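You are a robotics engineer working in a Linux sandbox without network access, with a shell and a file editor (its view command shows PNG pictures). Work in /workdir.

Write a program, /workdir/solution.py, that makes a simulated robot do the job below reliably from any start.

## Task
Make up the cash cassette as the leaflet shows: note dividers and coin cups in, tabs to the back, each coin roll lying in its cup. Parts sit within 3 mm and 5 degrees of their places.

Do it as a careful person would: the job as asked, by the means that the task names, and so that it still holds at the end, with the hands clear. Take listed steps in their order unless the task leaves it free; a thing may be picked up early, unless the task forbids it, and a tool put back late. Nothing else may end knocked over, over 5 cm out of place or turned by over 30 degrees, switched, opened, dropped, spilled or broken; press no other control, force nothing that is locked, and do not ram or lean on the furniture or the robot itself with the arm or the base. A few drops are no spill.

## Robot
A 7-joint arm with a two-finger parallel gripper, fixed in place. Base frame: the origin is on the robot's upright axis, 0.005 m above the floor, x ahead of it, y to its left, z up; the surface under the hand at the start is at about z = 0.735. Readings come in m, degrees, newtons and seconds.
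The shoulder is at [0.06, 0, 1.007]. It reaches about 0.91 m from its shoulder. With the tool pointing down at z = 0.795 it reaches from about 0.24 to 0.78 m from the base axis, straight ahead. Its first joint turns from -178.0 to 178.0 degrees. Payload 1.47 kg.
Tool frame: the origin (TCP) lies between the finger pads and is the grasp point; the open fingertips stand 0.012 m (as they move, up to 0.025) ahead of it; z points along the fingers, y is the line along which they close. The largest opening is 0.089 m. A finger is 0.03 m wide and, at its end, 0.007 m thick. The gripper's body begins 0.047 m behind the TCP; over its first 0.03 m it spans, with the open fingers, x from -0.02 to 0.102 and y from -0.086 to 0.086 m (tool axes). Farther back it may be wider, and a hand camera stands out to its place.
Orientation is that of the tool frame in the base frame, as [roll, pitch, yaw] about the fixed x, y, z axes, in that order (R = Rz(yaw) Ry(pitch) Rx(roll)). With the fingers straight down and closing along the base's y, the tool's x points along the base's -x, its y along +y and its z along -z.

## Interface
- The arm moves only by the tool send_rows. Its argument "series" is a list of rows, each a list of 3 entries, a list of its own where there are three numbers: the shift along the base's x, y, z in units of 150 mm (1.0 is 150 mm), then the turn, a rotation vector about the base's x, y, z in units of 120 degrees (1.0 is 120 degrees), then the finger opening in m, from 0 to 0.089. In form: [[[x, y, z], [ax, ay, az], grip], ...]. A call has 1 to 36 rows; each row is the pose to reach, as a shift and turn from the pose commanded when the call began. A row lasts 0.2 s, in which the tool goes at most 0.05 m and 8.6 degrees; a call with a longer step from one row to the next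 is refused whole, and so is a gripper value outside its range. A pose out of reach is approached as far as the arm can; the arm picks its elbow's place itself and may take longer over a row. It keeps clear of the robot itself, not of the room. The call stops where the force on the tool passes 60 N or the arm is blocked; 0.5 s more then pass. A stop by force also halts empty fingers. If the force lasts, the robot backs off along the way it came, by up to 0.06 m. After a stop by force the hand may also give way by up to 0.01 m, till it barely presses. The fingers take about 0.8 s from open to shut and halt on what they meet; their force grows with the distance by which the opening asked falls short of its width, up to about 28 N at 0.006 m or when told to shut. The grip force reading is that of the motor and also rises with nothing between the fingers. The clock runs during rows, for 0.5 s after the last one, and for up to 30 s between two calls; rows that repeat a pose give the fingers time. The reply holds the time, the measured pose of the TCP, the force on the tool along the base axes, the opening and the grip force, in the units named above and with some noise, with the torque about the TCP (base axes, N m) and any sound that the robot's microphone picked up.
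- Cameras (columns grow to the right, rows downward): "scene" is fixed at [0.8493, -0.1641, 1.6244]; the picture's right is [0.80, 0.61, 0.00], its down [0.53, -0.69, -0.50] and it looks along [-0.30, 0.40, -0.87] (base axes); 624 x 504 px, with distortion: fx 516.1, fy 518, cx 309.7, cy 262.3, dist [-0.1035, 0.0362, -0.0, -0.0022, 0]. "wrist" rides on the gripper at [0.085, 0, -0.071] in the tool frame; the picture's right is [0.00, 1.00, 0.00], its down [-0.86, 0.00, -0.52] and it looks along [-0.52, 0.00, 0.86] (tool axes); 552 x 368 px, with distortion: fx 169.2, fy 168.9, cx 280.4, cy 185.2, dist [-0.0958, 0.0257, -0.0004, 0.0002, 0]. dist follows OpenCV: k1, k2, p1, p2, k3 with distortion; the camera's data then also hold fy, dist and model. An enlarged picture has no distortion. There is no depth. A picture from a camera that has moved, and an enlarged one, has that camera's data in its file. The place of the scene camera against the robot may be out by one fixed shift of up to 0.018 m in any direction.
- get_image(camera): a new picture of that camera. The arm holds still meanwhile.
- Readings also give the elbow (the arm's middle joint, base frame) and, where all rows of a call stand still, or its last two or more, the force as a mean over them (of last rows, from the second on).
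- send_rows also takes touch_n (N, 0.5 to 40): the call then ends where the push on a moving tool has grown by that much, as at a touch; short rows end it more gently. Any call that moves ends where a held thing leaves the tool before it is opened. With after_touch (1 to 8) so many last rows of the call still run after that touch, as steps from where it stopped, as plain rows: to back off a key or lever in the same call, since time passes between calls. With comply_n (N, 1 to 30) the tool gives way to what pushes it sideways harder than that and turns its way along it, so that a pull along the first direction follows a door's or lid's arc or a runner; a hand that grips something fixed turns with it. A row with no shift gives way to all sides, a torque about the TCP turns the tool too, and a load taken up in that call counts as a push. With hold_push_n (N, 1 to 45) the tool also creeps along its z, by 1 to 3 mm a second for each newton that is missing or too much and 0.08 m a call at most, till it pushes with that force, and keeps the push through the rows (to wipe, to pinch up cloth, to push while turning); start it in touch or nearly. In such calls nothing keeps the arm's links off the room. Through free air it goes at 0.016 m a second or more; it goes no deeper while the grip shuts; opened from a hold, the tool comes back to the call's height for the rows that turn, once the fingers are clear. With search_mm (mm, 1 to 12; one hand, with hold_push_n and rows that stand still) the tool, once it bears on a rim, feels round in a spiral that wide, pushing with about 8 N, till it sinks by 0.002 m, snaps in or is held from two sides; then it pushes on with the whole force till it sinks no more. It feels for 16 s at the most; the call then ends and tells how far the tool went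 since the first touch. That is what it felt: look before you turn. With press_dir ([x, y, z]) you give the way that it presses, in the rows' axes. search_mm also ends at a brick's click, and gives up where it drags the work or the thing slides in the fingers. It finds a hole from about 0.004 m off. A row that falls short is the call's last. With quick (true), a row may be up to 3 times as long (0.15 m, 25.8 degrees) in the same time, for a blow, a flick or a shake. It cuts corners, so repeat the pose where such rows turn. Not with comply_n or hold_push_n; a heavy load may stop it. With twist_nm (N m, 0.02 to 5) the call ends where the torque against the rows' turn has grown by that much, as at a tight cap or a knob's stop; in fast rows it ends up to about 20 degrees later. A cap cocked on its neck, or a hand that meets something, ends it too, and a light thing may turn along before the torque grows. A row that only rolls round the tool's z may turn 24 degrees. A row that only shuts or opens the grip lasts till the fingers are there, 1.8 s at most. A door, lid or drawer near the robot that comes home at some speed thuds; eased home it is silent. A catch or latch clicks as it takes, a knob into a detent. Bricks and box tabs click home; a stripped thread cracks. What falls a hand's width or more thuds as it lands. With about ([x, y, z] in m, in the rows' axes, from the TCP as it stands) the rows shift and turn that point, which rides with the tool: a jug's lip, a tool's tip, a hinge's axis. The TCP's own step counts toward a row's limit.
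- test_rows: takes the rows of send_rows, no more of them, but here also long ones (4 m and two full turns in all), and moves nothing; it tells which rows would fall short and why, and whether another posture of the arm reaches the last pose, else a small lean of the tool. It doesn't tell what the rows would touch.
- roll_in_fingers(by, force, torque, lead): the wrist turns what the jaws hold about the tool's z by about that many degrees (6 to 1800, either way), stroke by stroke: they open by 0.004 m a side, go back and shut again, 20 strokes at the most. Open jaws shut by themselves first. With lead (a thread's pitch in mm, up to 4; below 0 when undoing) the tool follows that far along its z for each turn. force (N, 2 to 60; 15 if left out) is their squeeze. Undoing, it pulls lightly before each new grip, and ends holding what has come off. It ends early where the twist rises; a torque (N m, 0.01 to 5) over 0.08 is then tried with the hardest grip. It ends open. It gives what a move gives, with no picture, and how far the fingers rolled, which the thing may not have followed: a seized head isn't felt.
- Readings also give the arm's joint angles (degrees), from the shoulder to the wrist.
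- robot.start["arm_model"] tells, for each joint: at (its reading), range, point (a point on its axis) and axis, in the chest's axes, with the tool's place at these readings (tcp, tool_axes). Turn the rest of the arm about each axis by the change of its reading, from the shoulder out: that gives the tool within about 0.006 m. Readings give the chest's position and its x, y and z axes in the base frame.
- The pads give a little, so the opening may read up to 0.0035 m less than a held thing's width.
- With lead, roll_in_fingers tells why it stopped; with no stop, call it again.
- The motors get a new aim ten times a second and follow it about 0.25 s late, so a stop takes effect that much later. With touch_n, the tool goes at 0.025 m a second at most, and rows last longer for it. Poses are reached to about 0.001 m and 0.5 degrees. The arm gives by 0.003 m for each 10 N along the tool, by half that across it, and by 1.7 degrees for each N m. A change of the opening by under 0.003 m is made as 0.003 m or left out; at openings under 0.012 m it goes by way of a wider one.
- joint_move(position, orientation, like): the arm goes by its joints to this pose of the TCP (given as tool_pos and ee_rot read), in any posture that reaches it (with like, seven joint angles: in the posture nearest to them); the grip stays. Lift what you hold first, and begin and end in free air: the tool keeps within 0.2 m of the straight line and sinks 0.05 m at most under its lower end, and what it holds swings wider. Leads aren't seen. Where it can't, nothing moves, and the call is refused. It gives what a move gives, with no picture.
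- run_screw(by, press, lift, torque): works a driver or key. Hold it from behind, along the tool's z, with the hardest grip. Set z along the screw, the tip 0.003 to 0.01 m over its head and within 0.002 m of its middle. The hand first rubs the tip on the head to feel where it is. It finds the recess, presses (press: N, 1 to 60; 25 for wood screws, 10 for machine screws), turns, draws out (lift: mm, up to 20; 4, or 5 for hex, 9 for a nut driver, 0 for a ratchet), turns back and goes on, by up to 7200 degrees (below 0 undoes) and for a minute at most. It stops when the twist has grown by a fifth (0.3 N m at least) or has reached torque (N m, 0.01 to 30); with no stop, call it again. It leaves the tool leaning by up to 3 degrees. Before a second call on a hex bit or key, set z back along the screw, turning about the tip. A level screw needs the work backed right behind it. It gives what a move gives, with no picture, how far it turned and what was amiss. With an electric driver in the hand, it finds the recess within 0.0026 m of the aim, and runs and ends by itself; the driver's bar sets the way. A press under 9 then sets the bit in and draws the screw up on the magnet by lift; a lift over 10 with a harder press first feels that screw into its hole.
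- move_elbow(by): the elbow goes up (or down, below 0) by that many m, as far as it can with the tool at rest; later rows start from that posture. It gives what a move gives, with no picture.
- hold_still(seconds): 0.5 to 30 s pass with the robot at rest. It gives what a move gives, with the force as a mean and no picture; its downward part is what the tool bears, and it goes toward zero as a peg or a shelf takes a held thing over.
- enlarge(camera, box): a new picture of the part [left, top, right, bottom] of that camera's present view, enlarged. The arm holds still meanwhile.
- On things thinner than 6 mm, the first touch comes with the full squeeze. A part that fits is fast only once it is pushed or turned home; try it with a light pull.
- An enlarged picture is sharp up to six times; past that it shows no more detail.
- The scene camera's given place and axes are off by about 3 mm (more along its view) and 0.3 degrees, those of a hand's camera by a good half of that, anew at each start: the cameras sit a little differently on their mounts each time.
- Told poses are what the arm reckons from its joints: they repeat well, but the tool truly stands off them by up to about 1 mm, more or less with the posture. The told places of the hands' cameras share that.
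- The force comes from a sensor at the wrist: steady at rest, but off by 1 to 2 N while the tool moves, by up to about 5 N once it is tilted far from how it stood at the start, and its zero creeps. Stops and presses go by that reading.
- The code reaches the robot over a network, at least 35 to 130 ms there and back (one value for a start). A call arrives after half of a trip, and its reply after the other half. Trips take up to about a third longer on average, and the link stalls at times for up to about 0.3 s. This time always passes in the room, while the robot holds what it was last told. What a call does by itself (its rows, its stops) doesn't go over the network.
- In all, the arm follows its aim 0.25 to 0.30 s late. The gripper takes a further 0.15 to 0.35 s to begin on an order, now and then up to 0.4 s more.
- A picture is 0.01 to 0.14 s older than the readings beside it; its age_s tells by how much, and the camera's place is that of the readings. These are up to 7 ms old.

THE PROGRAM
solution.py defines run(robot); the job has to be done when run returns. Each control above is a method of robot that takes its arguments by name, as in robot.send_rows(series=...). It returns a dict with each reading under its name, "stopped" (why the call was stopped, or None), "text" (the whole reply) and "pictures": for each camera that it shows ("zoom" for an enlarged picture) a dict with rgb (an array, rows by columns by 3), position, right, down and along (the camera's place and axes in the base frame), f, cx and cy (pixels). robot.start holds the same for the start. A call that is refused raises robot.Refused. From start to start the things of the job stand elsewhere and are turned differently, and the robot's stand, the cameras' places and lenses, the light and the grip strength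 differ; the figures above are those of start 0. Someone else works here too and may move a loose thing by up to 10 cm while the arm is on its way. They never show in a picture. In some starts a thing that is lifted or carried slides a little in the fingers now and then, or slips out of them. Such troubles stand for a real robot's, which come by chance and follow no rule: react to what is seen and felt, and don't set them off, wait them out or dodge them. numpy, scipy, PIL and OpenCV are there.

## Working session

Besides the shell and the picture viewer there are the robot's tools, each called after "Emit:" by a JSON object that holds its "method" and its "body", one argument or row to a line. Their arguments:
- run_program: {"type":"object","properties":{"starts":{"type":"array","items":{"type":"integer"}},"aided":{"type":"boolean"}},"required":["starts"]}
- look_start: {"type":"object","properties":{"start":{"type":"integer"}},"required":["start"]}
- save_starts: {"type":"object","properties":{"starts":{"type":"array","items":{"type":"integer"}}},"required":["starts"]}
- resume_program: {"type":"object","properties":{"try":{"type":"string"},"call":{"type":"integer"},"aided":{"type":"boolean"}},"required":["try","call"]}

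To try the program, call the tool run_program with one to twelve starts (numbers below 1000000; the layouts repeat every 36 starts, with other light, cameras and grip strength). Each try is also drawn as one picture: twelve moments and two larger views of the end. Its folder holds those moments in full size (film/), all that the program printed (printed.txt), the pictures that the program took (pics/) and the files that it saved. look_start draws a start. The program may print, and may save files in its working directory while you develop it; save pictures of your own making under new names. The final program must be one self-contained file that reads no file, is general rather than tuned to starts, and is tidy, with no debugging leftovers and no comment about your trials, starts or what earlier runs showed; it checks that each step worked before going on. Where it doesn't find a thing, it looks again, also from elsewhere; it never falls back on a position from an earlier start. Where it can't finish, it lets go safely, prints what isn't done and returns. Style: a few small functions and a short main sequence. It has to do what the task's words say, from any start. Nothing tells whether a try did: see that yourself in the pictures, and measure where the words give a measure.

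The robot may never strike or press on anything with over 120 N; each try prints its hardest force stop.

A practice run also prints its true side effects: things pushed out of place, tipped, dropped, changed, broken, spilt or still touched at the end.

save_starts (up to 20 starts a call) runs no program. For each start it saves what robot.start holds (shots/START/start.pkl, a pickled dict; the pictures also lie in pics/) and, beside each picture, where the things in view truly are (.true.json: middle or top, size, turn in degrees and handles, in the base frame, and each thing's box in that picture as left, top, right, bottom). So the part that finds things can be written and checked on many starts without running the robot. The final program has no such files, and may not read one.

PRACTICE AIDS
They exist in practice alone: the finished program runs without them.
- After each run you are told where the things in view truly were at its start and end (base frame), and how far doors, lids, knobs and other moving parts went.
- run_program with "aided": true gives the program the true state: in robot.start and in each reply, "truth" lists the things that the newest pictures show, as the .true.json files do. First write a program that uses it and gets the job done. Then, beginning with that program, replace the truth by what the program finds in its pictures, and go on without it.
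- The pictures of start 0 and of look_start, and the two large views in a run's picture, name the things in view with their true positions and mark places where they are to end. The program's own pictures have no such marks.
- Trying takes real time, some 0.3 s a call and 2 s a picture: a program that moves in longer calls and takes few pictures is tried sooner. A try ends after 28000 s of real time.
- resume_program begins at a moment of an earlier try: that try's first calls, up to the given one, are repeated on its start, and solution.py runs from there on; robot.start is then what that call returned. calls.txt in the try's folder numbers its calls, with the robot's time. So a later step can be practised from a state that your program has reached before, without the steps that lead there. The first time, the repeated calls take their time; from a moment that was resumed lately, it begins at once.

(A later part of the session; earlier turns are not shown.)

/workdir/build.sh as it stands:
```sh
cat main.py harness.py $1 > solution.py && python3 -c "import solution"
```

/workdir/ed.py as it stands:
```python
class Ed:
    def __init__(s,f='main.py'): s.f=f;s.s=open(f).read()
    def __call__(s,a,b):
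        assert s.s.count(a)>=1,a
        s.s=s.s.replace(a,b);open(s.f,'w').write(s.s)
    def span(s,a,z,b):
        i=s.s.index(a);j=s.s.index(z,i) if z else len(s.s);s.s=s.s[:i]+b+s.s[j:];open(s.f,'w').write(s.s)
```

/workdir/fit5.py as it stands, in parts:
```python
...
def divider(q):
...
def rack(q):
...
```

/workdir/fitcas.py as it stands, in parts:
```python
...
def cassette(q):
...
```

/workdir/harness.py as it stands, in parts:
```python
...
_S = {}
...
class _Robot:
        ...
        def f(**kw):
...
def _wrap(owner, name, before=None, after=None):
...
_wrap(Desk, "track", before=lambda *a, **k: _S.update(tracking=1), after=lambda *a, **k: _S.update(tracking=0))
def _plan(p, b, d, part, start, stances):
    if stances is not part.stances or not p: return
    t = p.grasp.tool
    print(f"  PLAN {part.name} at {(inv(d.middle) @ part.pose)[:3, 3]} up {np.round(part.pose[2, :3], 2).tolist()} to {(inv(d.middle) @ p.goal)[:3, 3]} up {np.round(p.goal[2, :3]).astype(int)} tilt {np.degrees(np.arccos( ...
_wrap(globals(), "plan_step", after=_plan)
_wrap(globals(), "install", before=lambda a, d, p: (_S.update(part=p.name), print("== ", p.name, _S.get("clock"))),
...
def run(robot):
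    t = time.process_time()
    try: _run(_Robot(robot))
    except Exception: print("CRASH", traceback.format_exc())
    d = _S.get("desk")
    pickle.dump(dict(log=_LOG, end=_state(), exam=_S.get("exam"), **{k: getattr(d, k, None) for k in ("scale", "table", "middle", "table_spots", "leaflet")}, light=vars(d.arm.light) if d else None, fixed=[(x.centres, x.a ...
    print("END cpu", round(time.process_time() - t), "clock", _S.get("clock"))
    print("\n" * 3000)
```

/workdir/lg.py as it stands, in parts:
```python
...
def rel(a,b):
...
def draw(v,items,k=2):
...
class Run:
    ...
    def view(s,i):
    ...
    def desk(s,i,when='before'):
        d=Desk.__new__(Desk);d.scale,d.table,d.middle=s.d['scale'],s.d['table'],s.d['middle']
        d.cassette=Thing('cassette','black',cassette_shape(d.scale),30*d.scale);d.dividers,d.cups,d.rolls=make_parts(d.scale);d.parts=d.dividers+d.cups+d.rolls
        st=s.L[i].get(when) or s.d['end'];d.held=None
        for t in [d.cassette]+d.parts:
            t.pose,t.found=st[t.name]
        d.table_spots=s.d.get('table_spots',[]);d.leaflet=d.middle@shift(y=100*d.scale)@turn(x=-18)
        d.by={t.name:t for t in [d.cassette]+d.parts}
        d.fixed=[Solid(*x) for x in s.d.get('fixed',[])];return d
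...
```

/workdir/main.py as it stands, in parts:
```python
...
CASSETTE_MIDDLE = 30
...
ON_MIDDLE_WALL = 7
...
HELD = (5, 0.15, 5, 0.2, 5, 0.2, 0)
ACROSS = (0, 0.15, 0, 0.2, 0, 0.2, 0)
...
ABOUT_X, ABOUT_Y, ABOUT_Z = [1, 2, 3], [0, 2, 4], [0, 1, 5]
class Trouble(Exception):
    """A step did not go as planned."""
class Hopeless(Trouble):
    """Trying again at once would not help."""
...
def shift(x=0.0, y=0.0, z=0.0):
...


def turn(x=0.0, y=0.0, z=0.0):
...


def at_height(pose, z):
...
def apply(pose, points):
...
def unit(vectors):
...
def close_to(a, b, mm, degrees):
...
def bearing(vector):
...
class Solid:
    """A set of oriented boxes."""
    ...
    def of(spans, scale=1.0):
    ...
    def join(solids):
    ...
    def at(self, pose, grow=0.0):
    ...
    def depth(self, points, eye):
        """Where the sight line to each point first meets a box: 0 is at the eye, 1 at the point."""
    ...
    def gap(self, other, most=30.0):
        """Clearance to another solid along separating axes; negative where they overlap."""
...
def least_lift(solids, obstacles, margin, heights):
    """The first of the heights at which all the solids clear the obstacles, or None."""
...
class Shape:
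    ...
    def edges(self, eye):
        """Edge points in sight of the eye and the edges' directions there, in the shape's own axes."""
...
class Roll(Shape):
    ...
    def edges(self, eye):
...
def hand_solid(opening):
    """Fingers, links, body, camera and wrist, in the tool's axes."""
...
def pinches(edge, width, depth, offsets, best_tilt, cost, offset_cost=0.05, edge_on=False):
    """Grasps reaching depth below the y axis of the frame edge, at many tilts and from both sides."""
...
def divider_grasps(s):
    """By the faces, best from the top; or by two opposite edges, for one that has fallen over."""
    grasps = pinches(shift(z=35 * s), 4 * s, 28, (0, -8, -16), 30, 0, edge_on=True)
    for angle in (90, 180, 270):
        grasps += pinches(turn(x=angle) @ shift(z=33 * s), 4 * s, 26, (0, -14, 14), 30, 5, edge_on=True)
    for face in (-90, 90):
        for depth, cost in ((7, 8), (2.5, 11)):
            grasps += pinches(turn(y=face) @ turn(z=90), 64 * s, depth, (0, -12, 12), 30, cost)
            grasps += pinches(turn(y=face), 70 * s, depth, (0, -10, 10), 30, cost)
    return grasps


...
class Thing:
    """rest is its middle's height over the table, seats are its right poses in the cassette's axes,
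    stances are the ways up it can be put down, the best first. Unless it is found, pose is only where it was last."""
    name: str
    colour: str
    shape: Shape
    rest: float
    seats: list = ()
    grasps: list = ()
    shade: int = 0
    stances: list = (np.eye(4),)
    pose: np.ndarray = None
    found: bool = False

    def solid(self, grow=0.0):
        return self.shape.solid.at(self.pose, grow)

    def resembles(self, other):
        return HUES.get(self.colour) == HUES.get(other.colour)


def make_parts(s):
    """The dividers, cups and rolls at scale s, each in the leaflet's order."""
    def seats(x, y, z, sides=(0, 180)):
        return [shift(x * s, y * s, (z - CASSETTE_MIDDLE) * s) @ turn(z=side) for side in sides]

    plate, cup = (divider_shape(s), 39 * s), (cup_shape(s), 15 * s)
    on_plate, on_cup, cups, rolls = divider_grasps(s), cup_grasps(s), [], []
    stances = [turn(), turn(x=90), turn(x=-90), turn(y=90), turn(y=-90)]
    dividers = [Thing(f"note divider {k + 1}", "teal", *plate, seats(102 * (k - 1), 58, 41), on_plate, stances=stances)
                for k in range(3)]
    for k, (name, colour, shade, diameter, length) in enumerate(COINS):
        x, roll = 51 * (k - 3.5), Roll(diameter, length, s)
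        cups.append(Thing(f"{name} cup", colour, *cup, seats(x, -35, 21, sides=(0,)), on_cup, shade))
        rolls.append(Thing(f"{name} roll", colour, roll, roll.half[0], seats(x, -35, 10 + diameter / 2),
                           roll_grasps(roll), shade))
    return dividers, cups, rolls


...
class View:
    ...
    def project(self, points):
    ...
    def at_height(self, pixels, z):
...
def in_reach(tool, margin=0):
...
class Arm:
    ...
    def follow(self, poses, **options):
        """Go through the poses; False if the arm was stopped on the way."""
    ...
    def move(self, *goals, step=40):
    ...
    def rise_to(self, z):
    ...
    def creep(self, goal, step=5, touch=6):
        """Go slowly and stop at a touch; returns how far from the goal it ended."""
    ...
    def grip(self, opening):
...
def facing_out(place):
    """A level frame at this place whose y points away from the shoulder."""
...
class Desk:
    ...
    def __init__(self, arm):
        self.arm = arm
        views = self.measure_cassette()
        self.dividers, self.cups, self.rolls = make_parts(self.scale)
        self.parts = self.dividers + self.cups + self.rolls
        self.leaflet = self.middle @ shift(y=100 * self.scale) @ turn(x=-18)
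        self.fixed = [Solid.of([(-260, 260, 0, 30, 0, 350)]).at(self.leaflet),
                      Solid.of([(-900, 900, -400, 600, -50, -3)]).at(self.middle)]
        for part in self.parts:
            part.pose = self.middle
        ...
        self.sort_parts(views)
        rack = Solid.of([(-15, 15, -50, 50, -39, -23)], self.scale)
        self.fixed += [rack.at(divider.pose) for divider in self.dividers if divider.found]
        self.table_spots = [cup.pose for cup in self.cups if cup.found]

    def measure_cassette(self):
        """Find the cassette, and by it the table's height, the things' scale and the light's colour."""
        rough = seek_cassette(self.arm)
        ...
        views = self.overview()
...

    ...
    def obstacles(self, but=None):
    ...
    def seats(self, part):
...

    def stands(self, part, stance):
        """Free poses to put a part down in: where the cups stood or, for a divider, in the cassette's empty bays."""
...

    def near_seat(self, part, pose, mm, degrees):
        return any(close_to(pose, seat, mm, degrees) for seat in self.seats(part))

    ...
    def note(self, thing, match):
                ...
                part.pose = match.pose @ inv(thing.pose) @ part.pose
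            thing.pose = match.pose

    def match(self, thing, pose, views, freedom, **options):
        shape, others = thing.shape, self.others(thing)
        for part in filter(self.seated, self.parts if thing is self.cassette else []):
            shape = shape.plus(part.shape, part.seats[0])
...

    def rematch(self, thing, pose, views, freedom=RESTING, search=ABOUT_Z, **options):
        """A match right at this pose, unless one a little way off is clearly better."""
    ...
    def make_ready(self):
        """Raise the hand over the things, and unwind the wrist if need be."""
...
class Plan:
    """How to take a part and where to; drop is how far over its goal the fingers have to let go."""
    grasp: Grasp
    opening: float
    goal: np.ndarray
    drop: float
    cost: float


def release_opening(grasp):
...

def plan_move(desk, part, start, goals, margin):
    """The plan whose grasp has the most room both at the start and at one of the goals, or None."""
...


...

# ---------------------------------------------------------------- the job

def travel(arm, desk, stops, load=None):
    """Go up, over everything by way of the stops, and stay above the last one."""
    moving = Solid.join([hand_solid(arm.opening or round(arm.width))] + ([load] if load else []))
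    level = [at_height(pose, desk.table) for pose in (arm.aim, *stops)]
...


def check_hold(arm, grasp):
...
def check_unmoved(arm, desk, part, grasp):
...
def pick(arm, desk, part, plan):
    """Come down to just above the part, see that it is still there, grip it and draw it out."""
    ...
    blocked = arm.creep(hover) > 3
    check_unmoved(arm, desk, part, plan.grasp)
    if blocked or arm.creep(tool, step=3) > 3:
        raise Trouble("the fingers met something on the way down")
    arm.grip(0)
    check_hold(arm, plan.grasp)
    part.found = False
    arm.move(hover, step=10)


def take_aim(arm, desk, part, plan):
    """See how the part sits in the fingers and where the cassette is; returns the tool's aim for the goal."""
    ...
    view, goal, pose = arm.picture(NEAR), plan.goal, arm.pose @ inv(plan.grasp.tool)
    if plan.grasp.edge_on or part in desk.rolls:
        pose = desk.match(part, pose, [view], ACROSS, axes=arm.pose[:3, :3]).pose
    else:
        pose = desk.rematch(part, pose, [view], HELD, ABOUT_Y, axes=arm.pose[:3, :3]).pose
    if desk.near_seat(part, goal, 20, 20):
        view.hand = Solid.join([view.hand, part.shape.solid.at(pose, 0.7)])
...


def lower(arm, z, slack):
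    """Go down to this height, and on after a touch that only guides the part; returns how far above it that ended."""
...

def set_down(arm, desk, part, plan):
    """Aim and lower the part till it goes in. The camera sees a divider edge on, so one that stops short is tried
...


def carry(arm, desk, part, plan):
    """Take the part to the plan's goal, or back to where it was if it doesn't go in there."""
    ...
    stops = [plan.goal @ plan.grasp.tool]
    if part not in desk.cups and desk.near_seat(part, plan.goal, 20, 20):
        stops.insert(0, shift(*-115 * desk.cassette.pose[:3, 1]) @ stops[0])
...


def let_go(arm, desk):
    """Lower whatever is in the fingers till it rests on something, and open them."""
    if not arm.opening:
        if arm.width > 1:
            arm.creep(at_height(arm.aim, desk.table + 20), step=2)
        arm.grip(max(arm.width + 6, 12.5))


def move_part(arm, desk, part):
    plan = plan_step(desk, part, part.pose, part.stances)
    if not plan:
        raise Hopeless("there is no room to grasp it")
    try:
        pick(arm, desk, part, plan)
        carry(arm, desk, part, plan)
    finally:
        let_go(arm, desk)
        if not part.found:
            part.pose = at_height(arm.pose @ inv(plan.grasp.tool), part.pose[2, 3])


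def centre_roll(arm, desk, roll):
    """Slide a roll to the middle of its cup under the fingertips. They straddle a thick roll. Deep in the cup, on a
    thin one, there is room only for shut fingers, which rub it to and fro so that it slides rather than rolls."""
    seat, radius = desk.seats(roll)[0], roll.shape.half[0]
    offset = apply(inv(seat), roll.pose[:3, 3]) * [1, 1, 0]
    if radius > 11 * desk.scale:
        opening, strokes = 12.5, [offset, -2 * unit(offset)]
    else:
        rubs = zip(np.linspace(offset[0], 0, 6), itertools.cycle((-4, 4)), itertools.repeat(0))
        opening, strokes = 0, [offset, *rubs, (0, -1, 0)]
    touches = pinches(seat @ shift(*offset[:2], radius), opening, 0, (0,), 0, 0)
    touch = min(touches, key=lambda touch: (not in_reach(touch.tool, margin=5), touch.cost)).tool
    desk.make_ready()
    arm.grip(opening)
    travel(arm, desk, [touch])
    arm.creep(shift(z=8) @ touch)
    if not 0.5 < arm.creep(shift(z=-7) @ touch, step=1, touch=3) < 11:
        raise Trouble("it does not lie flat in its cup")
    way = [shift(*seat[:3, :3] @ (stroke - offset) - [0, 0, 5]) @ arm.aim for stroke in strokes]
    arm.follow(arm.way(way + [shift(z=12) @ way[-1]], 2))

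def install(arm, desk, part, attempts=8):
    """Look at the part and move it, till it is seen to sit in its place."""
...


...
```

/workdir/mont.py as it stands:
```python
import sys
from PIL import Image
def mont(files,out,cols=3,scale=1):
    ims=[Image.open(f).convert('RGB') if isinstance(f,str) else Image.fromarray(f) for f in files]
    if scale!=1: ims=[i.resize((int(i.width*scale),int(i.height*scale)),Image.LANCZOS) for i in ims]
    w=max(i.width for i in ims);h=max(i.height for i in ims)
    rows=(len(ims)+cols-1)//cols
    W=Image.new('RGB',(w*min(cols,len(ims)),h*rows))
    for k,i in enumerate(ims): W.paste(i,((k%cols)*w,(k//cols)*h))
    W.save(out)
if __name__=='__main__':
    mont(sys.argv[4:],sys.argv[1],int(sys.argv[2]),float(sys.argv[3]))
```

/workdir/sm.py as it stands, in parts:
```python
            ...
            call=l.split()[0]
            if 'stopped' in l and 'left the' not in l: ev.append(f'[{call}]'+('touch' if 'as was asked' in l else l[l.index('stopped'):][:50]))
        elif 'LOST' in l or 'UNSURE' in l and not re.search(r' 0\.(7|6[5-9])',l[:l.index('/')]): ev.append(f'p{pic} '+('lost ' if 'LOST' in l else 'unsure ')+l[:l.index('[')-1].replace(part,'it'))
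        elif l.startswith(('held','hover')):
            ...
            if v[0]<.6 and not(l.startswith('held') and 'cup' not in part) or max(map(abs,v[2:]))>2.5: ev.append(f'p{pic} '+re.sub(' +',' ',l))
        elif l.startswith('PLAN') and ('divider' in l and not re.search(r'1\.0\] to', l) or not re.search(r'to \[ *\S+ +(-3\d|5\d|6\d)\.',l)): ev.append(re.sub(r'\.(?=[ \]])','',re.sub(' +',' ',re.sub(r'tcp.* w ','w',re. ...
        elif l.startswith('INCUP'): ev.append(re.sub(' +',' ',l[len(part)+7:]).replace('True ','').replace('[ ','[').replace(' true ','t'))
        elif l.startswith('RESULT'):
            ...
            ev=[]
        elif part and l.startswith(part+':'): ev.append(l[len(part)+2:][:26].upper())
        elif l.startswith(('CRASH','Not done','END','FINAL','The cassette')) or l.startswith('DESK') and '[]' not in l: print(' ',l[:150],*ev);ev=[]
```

```bash
cd /workdir
cat > /tmp/e.py <<'E'
from ed import Ed
rep=Ed('main.py')
rep("64 * s, depth, (0, -12, 12), 30, cost)","64 * s, depth, (0, -10, 10), 0, cost)")
rep("70 * s, depth, (0, -10, 10), 30, cost)","70 * s, depth, (0, -8, 8), 0, cost + 1)")
rep('''in the cassette's axes,
    stances are the ways up it can be put down, the best first. Unless it is found, pose is only where it was last."""''','''in the cassette's axes,
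    misses are the grasps that have failed on it. Unless it is found, pose is only where it was last."""''')
rep("    stances: list = (np.eye(4),)\n","    misses: tuple = ()\n")
rep.span("    stances = [turn(), turn(x=90)","    for k, (name, colour, shade",'''    dividers = [Thing(f"note divider {k + 2}", "teal", *plate, seats(102 * k, 58, 41), on_plate) for k in (-1, 0, 1)]
''')
rep.span("        rack = Solid.of(","\n    def measure_cassette",'''        self.slots = {divider: divider.pose for divider in self.dividers if divider.found}
        self.fixed += [Solid.of([(-15, 15, -50, 50, -39, -23)], self.scale).at(slot) for slot in self.slots.values()]
        self.cup_places = [cup.pose for cup in self.cups if cup.found]
''')
rep.span("    def stands(self, part","    def near_seat",'''    def stands(self, part):
        """Lists of free poses for putting a part down to take it anew, the best list first: for a divider the
        rack's slots or flat across two of the cassette's ribs, for the others the places where the cups stood."""
        turns = [turn(z=side) for side in (0, 90, -90, 180)]
        if part in self.dividers:
            ribs = [self.cassette.pose @ shift(*self.scale * np.array([x, -35, 20.5 - CASSETTE_MIDDLE]))
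                    for x in (25.5, -76.5, 127.5)]
            places = ribs + [at_height(place, self.table + 2) for place in self.cup_places]
            kinds = [[slot @ side for slot in self.slots.values() for side in turns[::2]],
                     [place @ side @ turn(y=face) for place in places for side in turns for face in (90, -90)]]
        else:
            kinds = [[at_height(place, self.table + part.rest) @ side for side in turns for place in self.cup_places]]
        loose = Solid.join(self.fixed[:1] + [other.solid() for other in self.others(part) if other in self.parts])
        return [[pose for pose in kind if part.shape.solid.at(pose).gap(loose) > 8] for kind in kinds]

''')
rep('''            thing.pose = match.pose

''','''            thing.pose = match.pose
            if thing in self.slots and close_to(match.pose, self.slots[thing], 6, 4):
                self.slots[thing] = shift(*match.pose[:3, 3]) @ turn(z=bearing(match.pose[:3, 0]))

''')
rep.span('def plan_move(','# ---------------------------------------------------------------- the job','''def doubt(part, grasp):
    """The grasp's cost, raised for each one like it that has failed."""
    return grasp.cost + 4 * sum(close_to(grasp.tool, miss.tool, 15, 25) for miss in part.misses)


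def plan_move(desk, part, start, goals, margin):
    """The plan whose grasp has the most room both at the start and at one of the goals, or None."""
    best, others = None, desk.obstacles(but=part)
    everything = Solid.join([others, part.shape.solid.at(start)])
    drops = np.arange(0.5, 26 if part in desk.rolls else 7)
    for cost, grasp in sorted(((doubt(part, grasp), grasp) for grasp in part.grasps), key=lambda pair: pair[0]):
        tool = start @ grasp.tool
        if best and cost >= best.cost or not in_reach(tool):
            continue
        openings = np.clip(grasp.width + np.array([4, 6, 9, 12, 16]), 12.5, 89)
        room, opening = max((hand_solid(o).at(tool).gap(everything, 6), o) for o in openings)
        room = min(room, hand_solid(grasp.width).at(tool).gap(others, 6))
        for goal in goals:
            if room > (0.5 if part in desk.dividers else -2) and in_reach(goal @ grasp.tool):
                drop = least_lift([hand_solid(release_opening(grasp)).at(goal @ grasp.tool)], others, margin, drops)
                total = np.inf if drop is None else cost + (6 - room) ** 2 / 5 + drop / 5
                if total < (best.cost if best else np.inf):
                    best = Plan(grasp, opening, goal, drop, total)
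    return best


def plan_step(desk, part, start, stands):
    """A move to the part's seat, or else to a stand from which there is a way on by ever better ones; or None."""
    if plan := plan_move(desk, part, start, desk.seats(part), 1):
        return plan
    plans = []
    for rank, goals in enumerate(stands):
        while plan := plan_move(desk, part, start, goals, 3):
            if plan_step(desk, part, plan.goal, stands[:rank]):
                plan.cost += 4 * rank
                plans.append(plan)
                break
            goals = [goal for goal in goals if goal is not plan.goal]
    return min(plans, key=lambda plan: plan.cost, default=None)


def plan_drag(desk, part):
    """The shortest free slide that gives room to grasp a part."""
    others, stands = desk.obstacles(but=part), desk.stands(part)
    overlap = part.solid().gap(others, 0)
    for distance in (12, 24, 40, 60):
        slides = [distance * (desk.cassette.pose @ turn(z=angle))[:3, 0] for angle in range(0, 360, 45)]
        free = [slide for slide in slides
                if min(part.solid().at(shift(*t * slide)).gap(others, 0) for t in np.linspace(0, 1, 8)) > overlap - 1.5]
        plans = [(plan.cost, slide) for slide in free if (plan := plan_step(desk, part, shift(*slide) @ part.pose, stands))]
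        if plans:
            return min(plans, key=lambda pair: pair[0])[1]
    raise Hopeless("there is no room to grasp it")


''')
rep("hand_solid(arm.opening or round(arm.width))]","hand_solid(round(arm.width) if load else arm.opening)]")
rep('''        raise Trouble("the fingers met something on the way down")
    arm.grip(0)
    check_hold(arm, plan.grasp)
    part.found = False
''','''        raise Trouble("the fingers met something on the way down")
    arm.grip(plan.grasp.width - 10 if plan.grasp.width > 30 else 0)
    check_hold(arm, plan.grasp)
    part.found, part.misses = False, ()
''')
rep('''    check_unmoved(arm, desk, part, plan.grasp)
    if blocked''','''    check_unmoved(arm, desk, part, plan.grasp)
    part.misses += (plan.grasp,)
    if blocked''')
rep.span('def set_down(','def carry(','''def offsets_to_try(desk, part, plan):
    """A held divider is seen least well along its slot if held by the faces, and across it if held by the edges."""
    if part not in desk.dividers:
        return np.zeros(3), (0, 0)
    if plan.grasp.edge_on:
        return -desk.cassette.pose[:3, 1], (0.7, ON_MIDDLE_WALL, 0.7, 3.5, -2)
    return plan.goal[:3, 0] * [1, 1, 0], (0, 1.6, -1.6, 3.2, -3.2)


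def set_down(arm, desk, part, plan):
    """Aim and lower the part till it goes in. On the middle wall, a divider shows how far it has slid down."""
    above, slack = arm.aim[2, 3], max(3, 7 - plan.drop)
    direction, offsets = offsets_to_try(desk, part, plan)
    for offset in offsets:
        aim = shift(*offset * direction) @ take_aim(arm, desk, part, plan)
        if not desk.cassette.found:
            break
        arm.move(at_height(aim, above))
        short = lower(arm, aim[2, 3] + plan.drop, slack)
        if short < slack or plan.goal[2, 2] < 0.5:
            return True
        if offset == ON_MIDDLE_WALL:
            slack = max(slack, short - 12)
        arm.rise_to(above)
    return False


''')
rep.span('def let_go(','def install(','''def let_go(arm, desk):
    """Lower whatever is in the fingers till it rests on something, and open them."""
    if arm.width > arm.opening + 1:
        arm.creep(at_height(arm.aim, desk.table + 15), step=2)
        arm.grip(max(arm.width + 6, 12.5))


def stroke(arm, desk, part, spot, opening, shifts):
    """Press the fingertips lightly on a spot of the part, and take them through these shifts from there."""
    others = desk.obstacles(but=part)
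    touches = sorted(pinches(spot, opening, 0, (0,), 0, 0), key=lambda touch: touch.cost)
    tool = min((touch.tool for touch in touches),
               key=lambda tool: (not in_reach(tool, margin=5), hand_solid(opening).at(tool).gap(others) < -3))
    desk.make_ready()
    arm.grip(opening)
    travel(arm, desk, [tool])
    arm.creep(shift(z=12) @ tool)
    if not 0.5 < arm.creep(shift(z=-7) @ tool, step=1, touch=3) < 14:
        raise Trouble("the fingertips do not find its top")
    way = [shift(*step - np.array([0, 0, 5])) @ arm.aim for step in [np.zeros(3), *shifts]]
    arm.follow(arm.way(way + [shift(z=12) @ way[-1]], 2))


def drag_clear(arm, desk, part):
    slide, middle = plan_drag(desk, part), part.pose[:3, 3]
    above = middle + [0, 0, 100]
    top = above + (middle - above) * part.solid().depth(middle[None], above)
    stroke(arm, desk, part, facing_out(top), 0, [slide + 2 * unit(slide)])


def centre_roll(arm, desk, roll):
    """Slide a roll to the middle of its cup. The fingertips straddle a thick roll. Deep in the cup, on a thin one,
    there is room only for shut fingers, which rub it to and fro so that it slides rather than rolls."""
    seat, radius = desk.seats(roll)[0], roll.shape.half[0]
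    offset = apply(inv(seat), roll.pose[:3, 3]) * [1, 1, 0]
    if radius > 11 * desk.scale:
        opening, places = 12.5, [-2 * unit(offset)]
    else:
        opening, places = 0, [(x, -4 * (-1) ** k, 0) for k, x in enumerate(np.linspace(offset[0], 0, 6))] + [(0, -1, 0)]
    stroke(arm, desk, roll, seat @ shift(*offset[:2], radius), opening, (places - offset) @ seat[:3, :3].T)


def move_part(arm, desk, part):
    plan = plan_step(desk, part, part.pose, desk.stands(part))
    if not plan:
        return drag_clear(arm, desk, part)
    try:
        pick(arm, desk, part, plan)
        carry(arm, desk, part, plan)
    finally:
        let_go(arm, desk)
        if not part.found:
            part.pose = at_height(arm.pose @ inv(plan.grasp.tool), part.pose[2, 3])


''')
rep=Ed('harness.py')
rep('''def _plan(p, b, d, part, start, stances):
    if stances is not part.stances or not p: return
''','''def _plan(arm, d, part, p):
''')
rep('_wrap(globals(), "plan_step", after=_plan)','''_wrap(globals(), "pick", before=_plan)
_wrap(globals(), "plan_drag", after=lambda r, b, d, p: print(f"{p.name}: drag", r @ d.middle[:3, :2]))
_wrap(globals(), "lower", after=lambda r, b, a, z, s: r > 1 and print(f"{_S['part']}: short {r:.1f}"))''')
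rep('"table_spots", "leaflet")}','"cup_places")}, slots=list(getattr(d, "slots", {}).values())')
rep=Ed('lg.py')
rep("d.table_spots=s.d.get('table_spots',[]);","d.cup_places=s.d.get('cup_places',[]);f=next(e for e in s.L if e['before'])['before'];d.slots=dict(zip(d.dividers,s.d.get('slots') or [f[p.name][0] for p in d.dividers]));")
E
PYTHONPATH=. python3 /tmp/e.py && cat > t18.py <<'E'
from lg import *
import re
seen=[]
for r in sorted(glob.glob('runs/018_*'))[int(sys.argv[1])::2]:
    R=Run(r[5:]);o=[]
    for l in open(r+'/printed.txt'):
        if ' PIC ' in l: pic=int(l.split()[2])
        if 'PLAN' in l or 'no room' in l:
            d=R.desk(pic,'after');p=d.by[R.L[pic]['part']];pose=p.pose
            if pose[2,2]>.95 or any(close_to(inv(d.cassette.pose)@pose,q,12,10) for q in seen): continue
            seen.append(inv(d.cassette.pose)@pose);t0=time.time();s=''
            for k in range(5):
                pl=plan_step(d,p,pose,d.stands(p))
                if not pl:
                    try: v=plan_drag(d,p);s+=f'drag{norm(v):.0f} ';pose=shift(*v)@pose;continue
                    except Hopeless: s+=f'HOPELESS p{pic}';break
                if d.near_seat(p,pl.goal,5,5): break
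                s+='%s%.0f/%.0f c%.0f '%('FR'[int(pl.goal[2,2]>.5)],*[np.degrees(np.arccos(-(q@pl.grasp.tool)[2,2]*.99999))*np.sign((q@pl.grasp.tool)[2,0]) for q in(pose,pl.goal)],pl.cost)
                pose=pl.goal
            o.append(s+f'{time.time()-t0:.0f}s')
    print(r[5:],' | '.join(o),flush=True)
E
export OMP_NUM_THREADS=1; (timeout 560 python3 t18.py 0 & timeout 560 python3 t18.py 1; wait)
```

```text
018_start50 drag12 F-1/0 c20 R-30/60 c12 3s | F39/45 c21 F-0/-0 c13 F-0/-0 c13 F-0/-0 c13 F-0/-0 c13 5s | 0s | F19/52 c22 R-30/60 c12 2s | F-1/0 c13 R-30/60 c12 2s | drag12 F5/-15 c19 F-0/-0 c13 F-0/-0 c13 F-0/-0 c13 7s | F4/-15 c19 F-0/-0 c13 F-0/-0 c13 F-0/-0 c13 F-0/-0 c13 5s | drag12 F5/-15 c19 F-0/-0 c13 F-0/-0 c13 F-0/-0 c13 6s
018_start52 R-13/60 c14 1s | F-1/15 c18 R-30/60 c11 2s | R61/-45 c16 1s | F16/-0 c12 R-30/60 c11 1s | R52/-32 c13 1s | R46/-38 c17 1s | F1/-15 c18 R45/-45 c11 2s | R54/-52 c14 1s
018_start55 R-30/60 c13 3s | F5/-0 c13 R-30/60 c13 2s | F10/15 c18 R-30/60 c13 4s | F2/-15 c22 R38/-52 c12 4s | F-1/15 c20 R-30/60 c13 5s | F2/-15 c20 R38/-52 c12 2s | F10/15 c23 R58/-32 c14 2s | drag12 F-13/-30 c23 R38/-52 c12 5s | F1/0 c19 F0/0 c13 F0/0 c13 F0/0 c13 F0/0 c13 3s | F1/0 c13 F0/0 c13 F0/0 c13 F0/0 c13 F0/0 c13 3s | HOPELESS p1084s | F1/-0 c13 F0/0 c13 F0/0 c13 F0/0 c13 F0/0 c13 4s | drag12 F1/-0 c17 F0/0 c13 F0/0 c13 F0/0 c13 11s
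018_start51 HOPELESS p12145s | HOPELESS p1827s | F-17/-0 c18 R-30/60 c12 2s | F32/15 c17 R-30/60 c12 2s | F-16/0 c16 R45/-45 c12 2s | F-1/-15 c22 R-30/60 c11 2s | drag12 F31/45 c24 R45/-45 c12 3s
018_start53 HOPELESS p1450s | R61/-30 c4 10s | R11/-52 c11 1s | F3/-15 c19 R-30/60 c12 8s | F1/-0 c12 R-30/60 c12 2s | F-6/-0 c13 R-30/60 c12 2s | F4/-15 c19 R45/-45 c11 5s | F1/0 c13 F0/0 c13 F0/0 c13 F0/0 c13 F0/0 c13 5s
018_start56 F11/-15 c20 R-30/60 c13 6s | F6/0 c13 R-30/60 c13 2s | F-1/15 c21 R-30/60 c13 6s | F1/-0 c18 F0/0 c13 F0/0 c13 F0/0 c13 F0/0 c13 5s | R58/-32 c13 1s | F2/-15 c19 R45/-45 c12 3s | F1/-15 c19 R-30/60 c12 3s | R45/-45 c12 1s | F2/-15 c19 F0/0 c13 F0/0 c13 F0/0 c13 F0/0 c13 6s | 0s | R58/-32 c17 1s
```

```bash
cd /workdir && cat > /tmp/e.py <<'E'
from ed import Ed
rep=Ed('main.py')
rep('''            if plan_step(desk, part, plan.goal, stands[:rank]):
                plan.cost += 4 * rank''','''            if onward := plan_step(desk, part, plan.goal, stands[:rank]):
                plan.cost += onward.cost''')
rep("((7, 8), (2.5, 11))","((7, 3), (2.5, 6))")
E
PYTHONPATH=. python3 /tmp/e.py; cat > t19.py <<'E'
from lg import *
ims=[]
for a in sys.argv[1:]:
    r,i=a.split(':');i=int(i);R=Run(r);d=R.desk(i,'after');p=d.by[R.L[i]['part']];v=R.view(i)
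    im=draw(v,[(t.shape,t.pose) for t in (p,)],1);c=v.project(p.pose[:3,3]).astype(int)
    im=np.pad(im,((150,150),(150,150),(0,0)))[c[1]+50:c[1]+250,c[0]+30:c[0]+270].copy();cv2.putText(im,a[9:],(3,14),0,.5,(255,255,0));ims.append(im)
    print(a,p.found,rel(d.cassette.pose,p.pose)[:3],p.pose[2,:3].round(2).tolist())
mont(ims,'v/a.png',4)
E
python3 t19.py 018_start55:108 018_start51:12 018_start51:18 018_start53:14
```

```text
018_start55:108 True [159.8 -43.  -11.3] [0.96, -0.01, -0.27]
018_start51:12 True [ 288.1 -169.6    2.7] [-1.0, -0.0, 0.03]
018_start51:18 True [-14.5 -41.9 -10.9] [-0.96, -0.02, -0.27]
018_start53:14 True [ 191.4 -143.1  -15. ] [-0.94, 0.07, -0.34]
```

View /workdir/v/a.png

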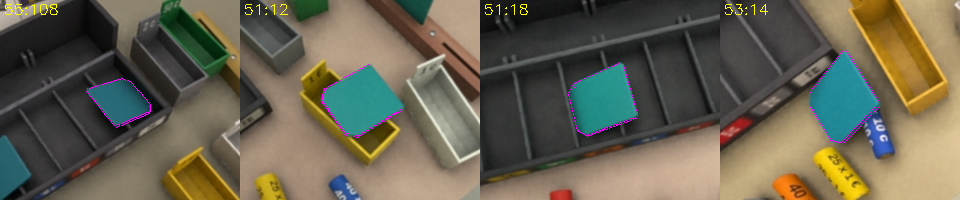

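```bash
cd /workdir && cat > /tmp/e.py <<'E'
from ed import Ed
rep=Ed('main.py')
rep.span("        self.slots = {","        self.cup_places",'''        rack = Solid.of([(-15, 15, -50, 50, -39, -23)], self.scale)
        self.fixed += [rack.at(divider.pose) for divider in self.dividers if divider.found]
''')
rep.span("            if thing in self.slots","\n    def match(","")
rep.span("    def stands(self, part","    def near_seat",'''    def stands(self, part):
        """Lists of free poses for putting a part down to take it anew, the best list first. They are where the cups
        stood; a divider, which can't stand on its foot, also goes across two ribs, on its side edge or else flat."""
        s, sides = self.scale, [turn(z=side) for side in (0, 90, -90, 180)]
        places = [at_height(place, self.table) for place in self.cup_places]
        stances = [[shift(z=part.rest) @ side for side in sides]]
        if part in self.dividers:
            ribs = self.cassette.pose @ shift(0, -35 * s, (18.5 - CASSETTE_MIDDLE) * s)
            places = [ribs @ shift(x * s) for x in (25.5, -76.5, 127.5)] + places
            stances = [[shift(z=32 * s) @ side @ turn(x=tip) @ shift(z=3.5 * s) for side in sides[1:3] for tip in (90, -90)],
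                       [shift(z=2 * s) @ side @ turn(y=tip) for side in sides for tip in (90, -90)]]
        loose = Solid.join(self.fixed[:1] + [other.solid() for other in self.others(part) if other in self.parts])
        return [[place @ stance for place in places for stance in alike if part.shape.solid.at(place @ stance).gap(loose) > 8]
                for alike in stances]

''')
rep.span('def offsets_to_try(','def carry(','''def set_down(arm, desk, part, plan):
    """Aim and lower the part till it goes in. The camera sees a divider edge on, so one that stops short is tried
    further forward and back; standing it on the middle wall shows how far down it has slid in the fingers."""
    above, slack = arm.aim[2, 3], max(3, 7 - plan.drop)
    for forward in (0.7, ON_MIDDLE_WALL, 0.7, 3.5, -2) if plan.grasp.edge_on else (0, 0):
        aim = shift(*-forward * desk.cassette.pose[:3, 1]) @ take_aim(arm, desk, part, plan)
        if not desk.cassette.found:
            break
        arm.move(at_height(aim, above))
        short = lower(arm, aim[2, 3] + plan.drop, slack)
        if short < slack or not plan.final:
            return True
        if forward == ON_MIDDLE_WALL:
            slack = max(slack, short - 12)
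        arm.rise_to(above)
    return False


''')
rep('''drop is how far over its goal the fingers have to let go."""''','''drop is how far over its goal the fingers have to let go.
    It is final if the goal is the part's seat."""''')
rep("    drop: float\n    cost: float\n","    drop: float\n    cost: float\n    final: bool\n")
rep("def plan_move(desk, part, start, goals, margin):","def plan_move(desk, part, start, goals, final):")
rep("    drops = np.arange(0.5, 26 if part in desk.rolls else 7)\n","    drops, margin = np.arange(0.5, 26 if part in desk.rolls else 7), 1 if final else 3\n")
rep("Plan(grasp, opening, goal, drop, total)","Plan(grasp, opening, goal, drop, total, final)")
rep("desk.seats(part), 1):","desk.seats(part), final=True):")
rep("start, goals, 3):","start, goals, final=False):")
rep("    if desk.near_seat(part, goal, 20, 20):","    if plan.final:")
rep("    if part not in desk.cups and desk.near_seat(part, plan.goal, 20, 20):","    if plan.final and part not in desk.cups:")
rep('''    if plan.grasp.edge_on or part in desk.rolls:
        pose = desk.match(part, pose, [view], ACROSS, axes=arm.pose[:3, :3]).pose
    else:
        pose = desk.rematch(part, pose, [view], HELD, ABOUT_Y, axes=arm.pose[:3, :3]).pose
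''','''    if part in desk.cups:
        pose = desk.rematch(part, pose, [view], HELD, ABOUT_Y, axes=arm.pose[:3, :3]).pose
    else:
        pose = desk.match(part, pose, [view], ACROSS, axes=arm.pose[:3, :3]).pose
''')
rep=Ed('t18.py')
rep("'FR'[int(pl.goal[2,2]>.5)]","'SF'[int(abs(pl.goal[2,0])>.5)]");rep("p{pic}'","p{pic} '");rep("o.append(s+f'{time.time()-t0:.0f}s')","o.append(s+f'{time.time()-t0:.0f}s'*(time.time()-t0>10))")
E
PYTHONPATH=. python3 /tmp/e.py; export OMP_NUM_THREADS=1; (timeout 560 python3 t18.py 0 & timeout 560 python3 t18.py 1; wait) | sed 's/ c[0-9]* S/ S/g'
```

```text
018_start51 F28/30 S-30/60 c9  | F-2/15 S-30/60 c9  | F-17/0 S-30/60 c10  | F32/15 S-30/60 c9  | F16/0 S-30/60 c10  | S-15/60 c15  | drag12 F31/45 S-30/60 c10 
018_start53 S-39/60 c16  | S61/60 c5  | F3/30 S66/-24 c10  | F3/-15 S-30/60 c9  | F1/-0 S66/-24 c10  | S-31/60 c7  | F-4/15 S-30/60 c9  | F1/0 S66/-24 c10 
018_start50 drag12 F-1/-0 S-30/60 c10  | F39/45 S-30/60 c10  |  | F19/52 S-30/60 c10  | F-1/-0 S-30/60 c10  | drag12 S-10/60 c14 18s | S-12/60 c16  | drag12 S-10/60 c12 16s
018_start56 S-10/60 c12  | S-30/60 c7  | F-1/15 S-30/60 c11  | F1/0 S-30/60 c12  | F1/0 S-30/60 c12  | F-2/15 S-30/60 c10  | F-1/15 S-30/60 c11  | F1/0 S-30/60 c12  | F-2/15 S-30/60 c11  |  | F-1/0 S-30/60 c11 
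018_start52 F32/15 S66/-24 c10  | F-1/15 S66/-24 c10  | F31/15 S66/-24 c10  | F16/-0 S66/-24 c10  | S-30/60 c7  | S-26/60 c11  | F1/-15 S-30/60 c9  | F31/15 S66/-24 c10 
018_start55 F17/15 S-30/60 c10  | S-30/60 c7  | S-27/60 c12  | F-2/15 S-30/60 c10  | F-1/15 S-30/60 c10  | F2/-15 S-30/60 c10  | drag12 S-41/60 c14 10s | drag12 S-13/60 c15  | F1/-0 S-30/60 c11  | F1/-0 S-30/60 c11  | HOPELESS p108  | drag12 F1/-0 S-30/60 c11 15s | drag12 F-1/0 S-30/60 c11 16s
```

```bash
cd /workdir && sh build.sh x4.py; python3 - <<'E'
from ed import Ed
rep=Ed('/workdir/sm.py')
rep.span("        elif l.startswith('PLAN')","        elif l.startswith('INCUP')","""        elif l.startswith('PLAN'):
            a,u,b,w,t=[[float(x) for x in re.findall(r'-?\\d+\\.?\\d*(?:e[-+]\\d+)?',g)] for g in re.findall(r'\\[(.*?)\\]',l)[:5]]
            if u[2]<.95 or w[2]<.5 or abs(b[0])>200 or abs(b[1])>80: ev.append('p%s(%.0f,%.0f,%.0f n%.2f)>%s%.0f/%.0f c%.0f'%(pic,*a,abs(u[0]),'F' if w[0] else 'S' if w[1] else 'U',*t,float(l.split()[-1])))
""")
rep("else l[l.index('stopped'):][:50]))","else l[l.index('stopped'):][:50]));ev[-1]=re.sub(r'\\[#(\\d+)\\]touch',r'T\\1',ev[-1])")
rep("[:26].upper())","[:26].upper().replace('THE ARM WAS STOPPED ON ITS','STOP').replace('IT IS NOT BETWEEN THE FING','MISSED').replace('THE FINGERS MET SOMETHING ','MET').replace('IT HAS BEEN ',''))")
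E
```

```text
(no output)
```

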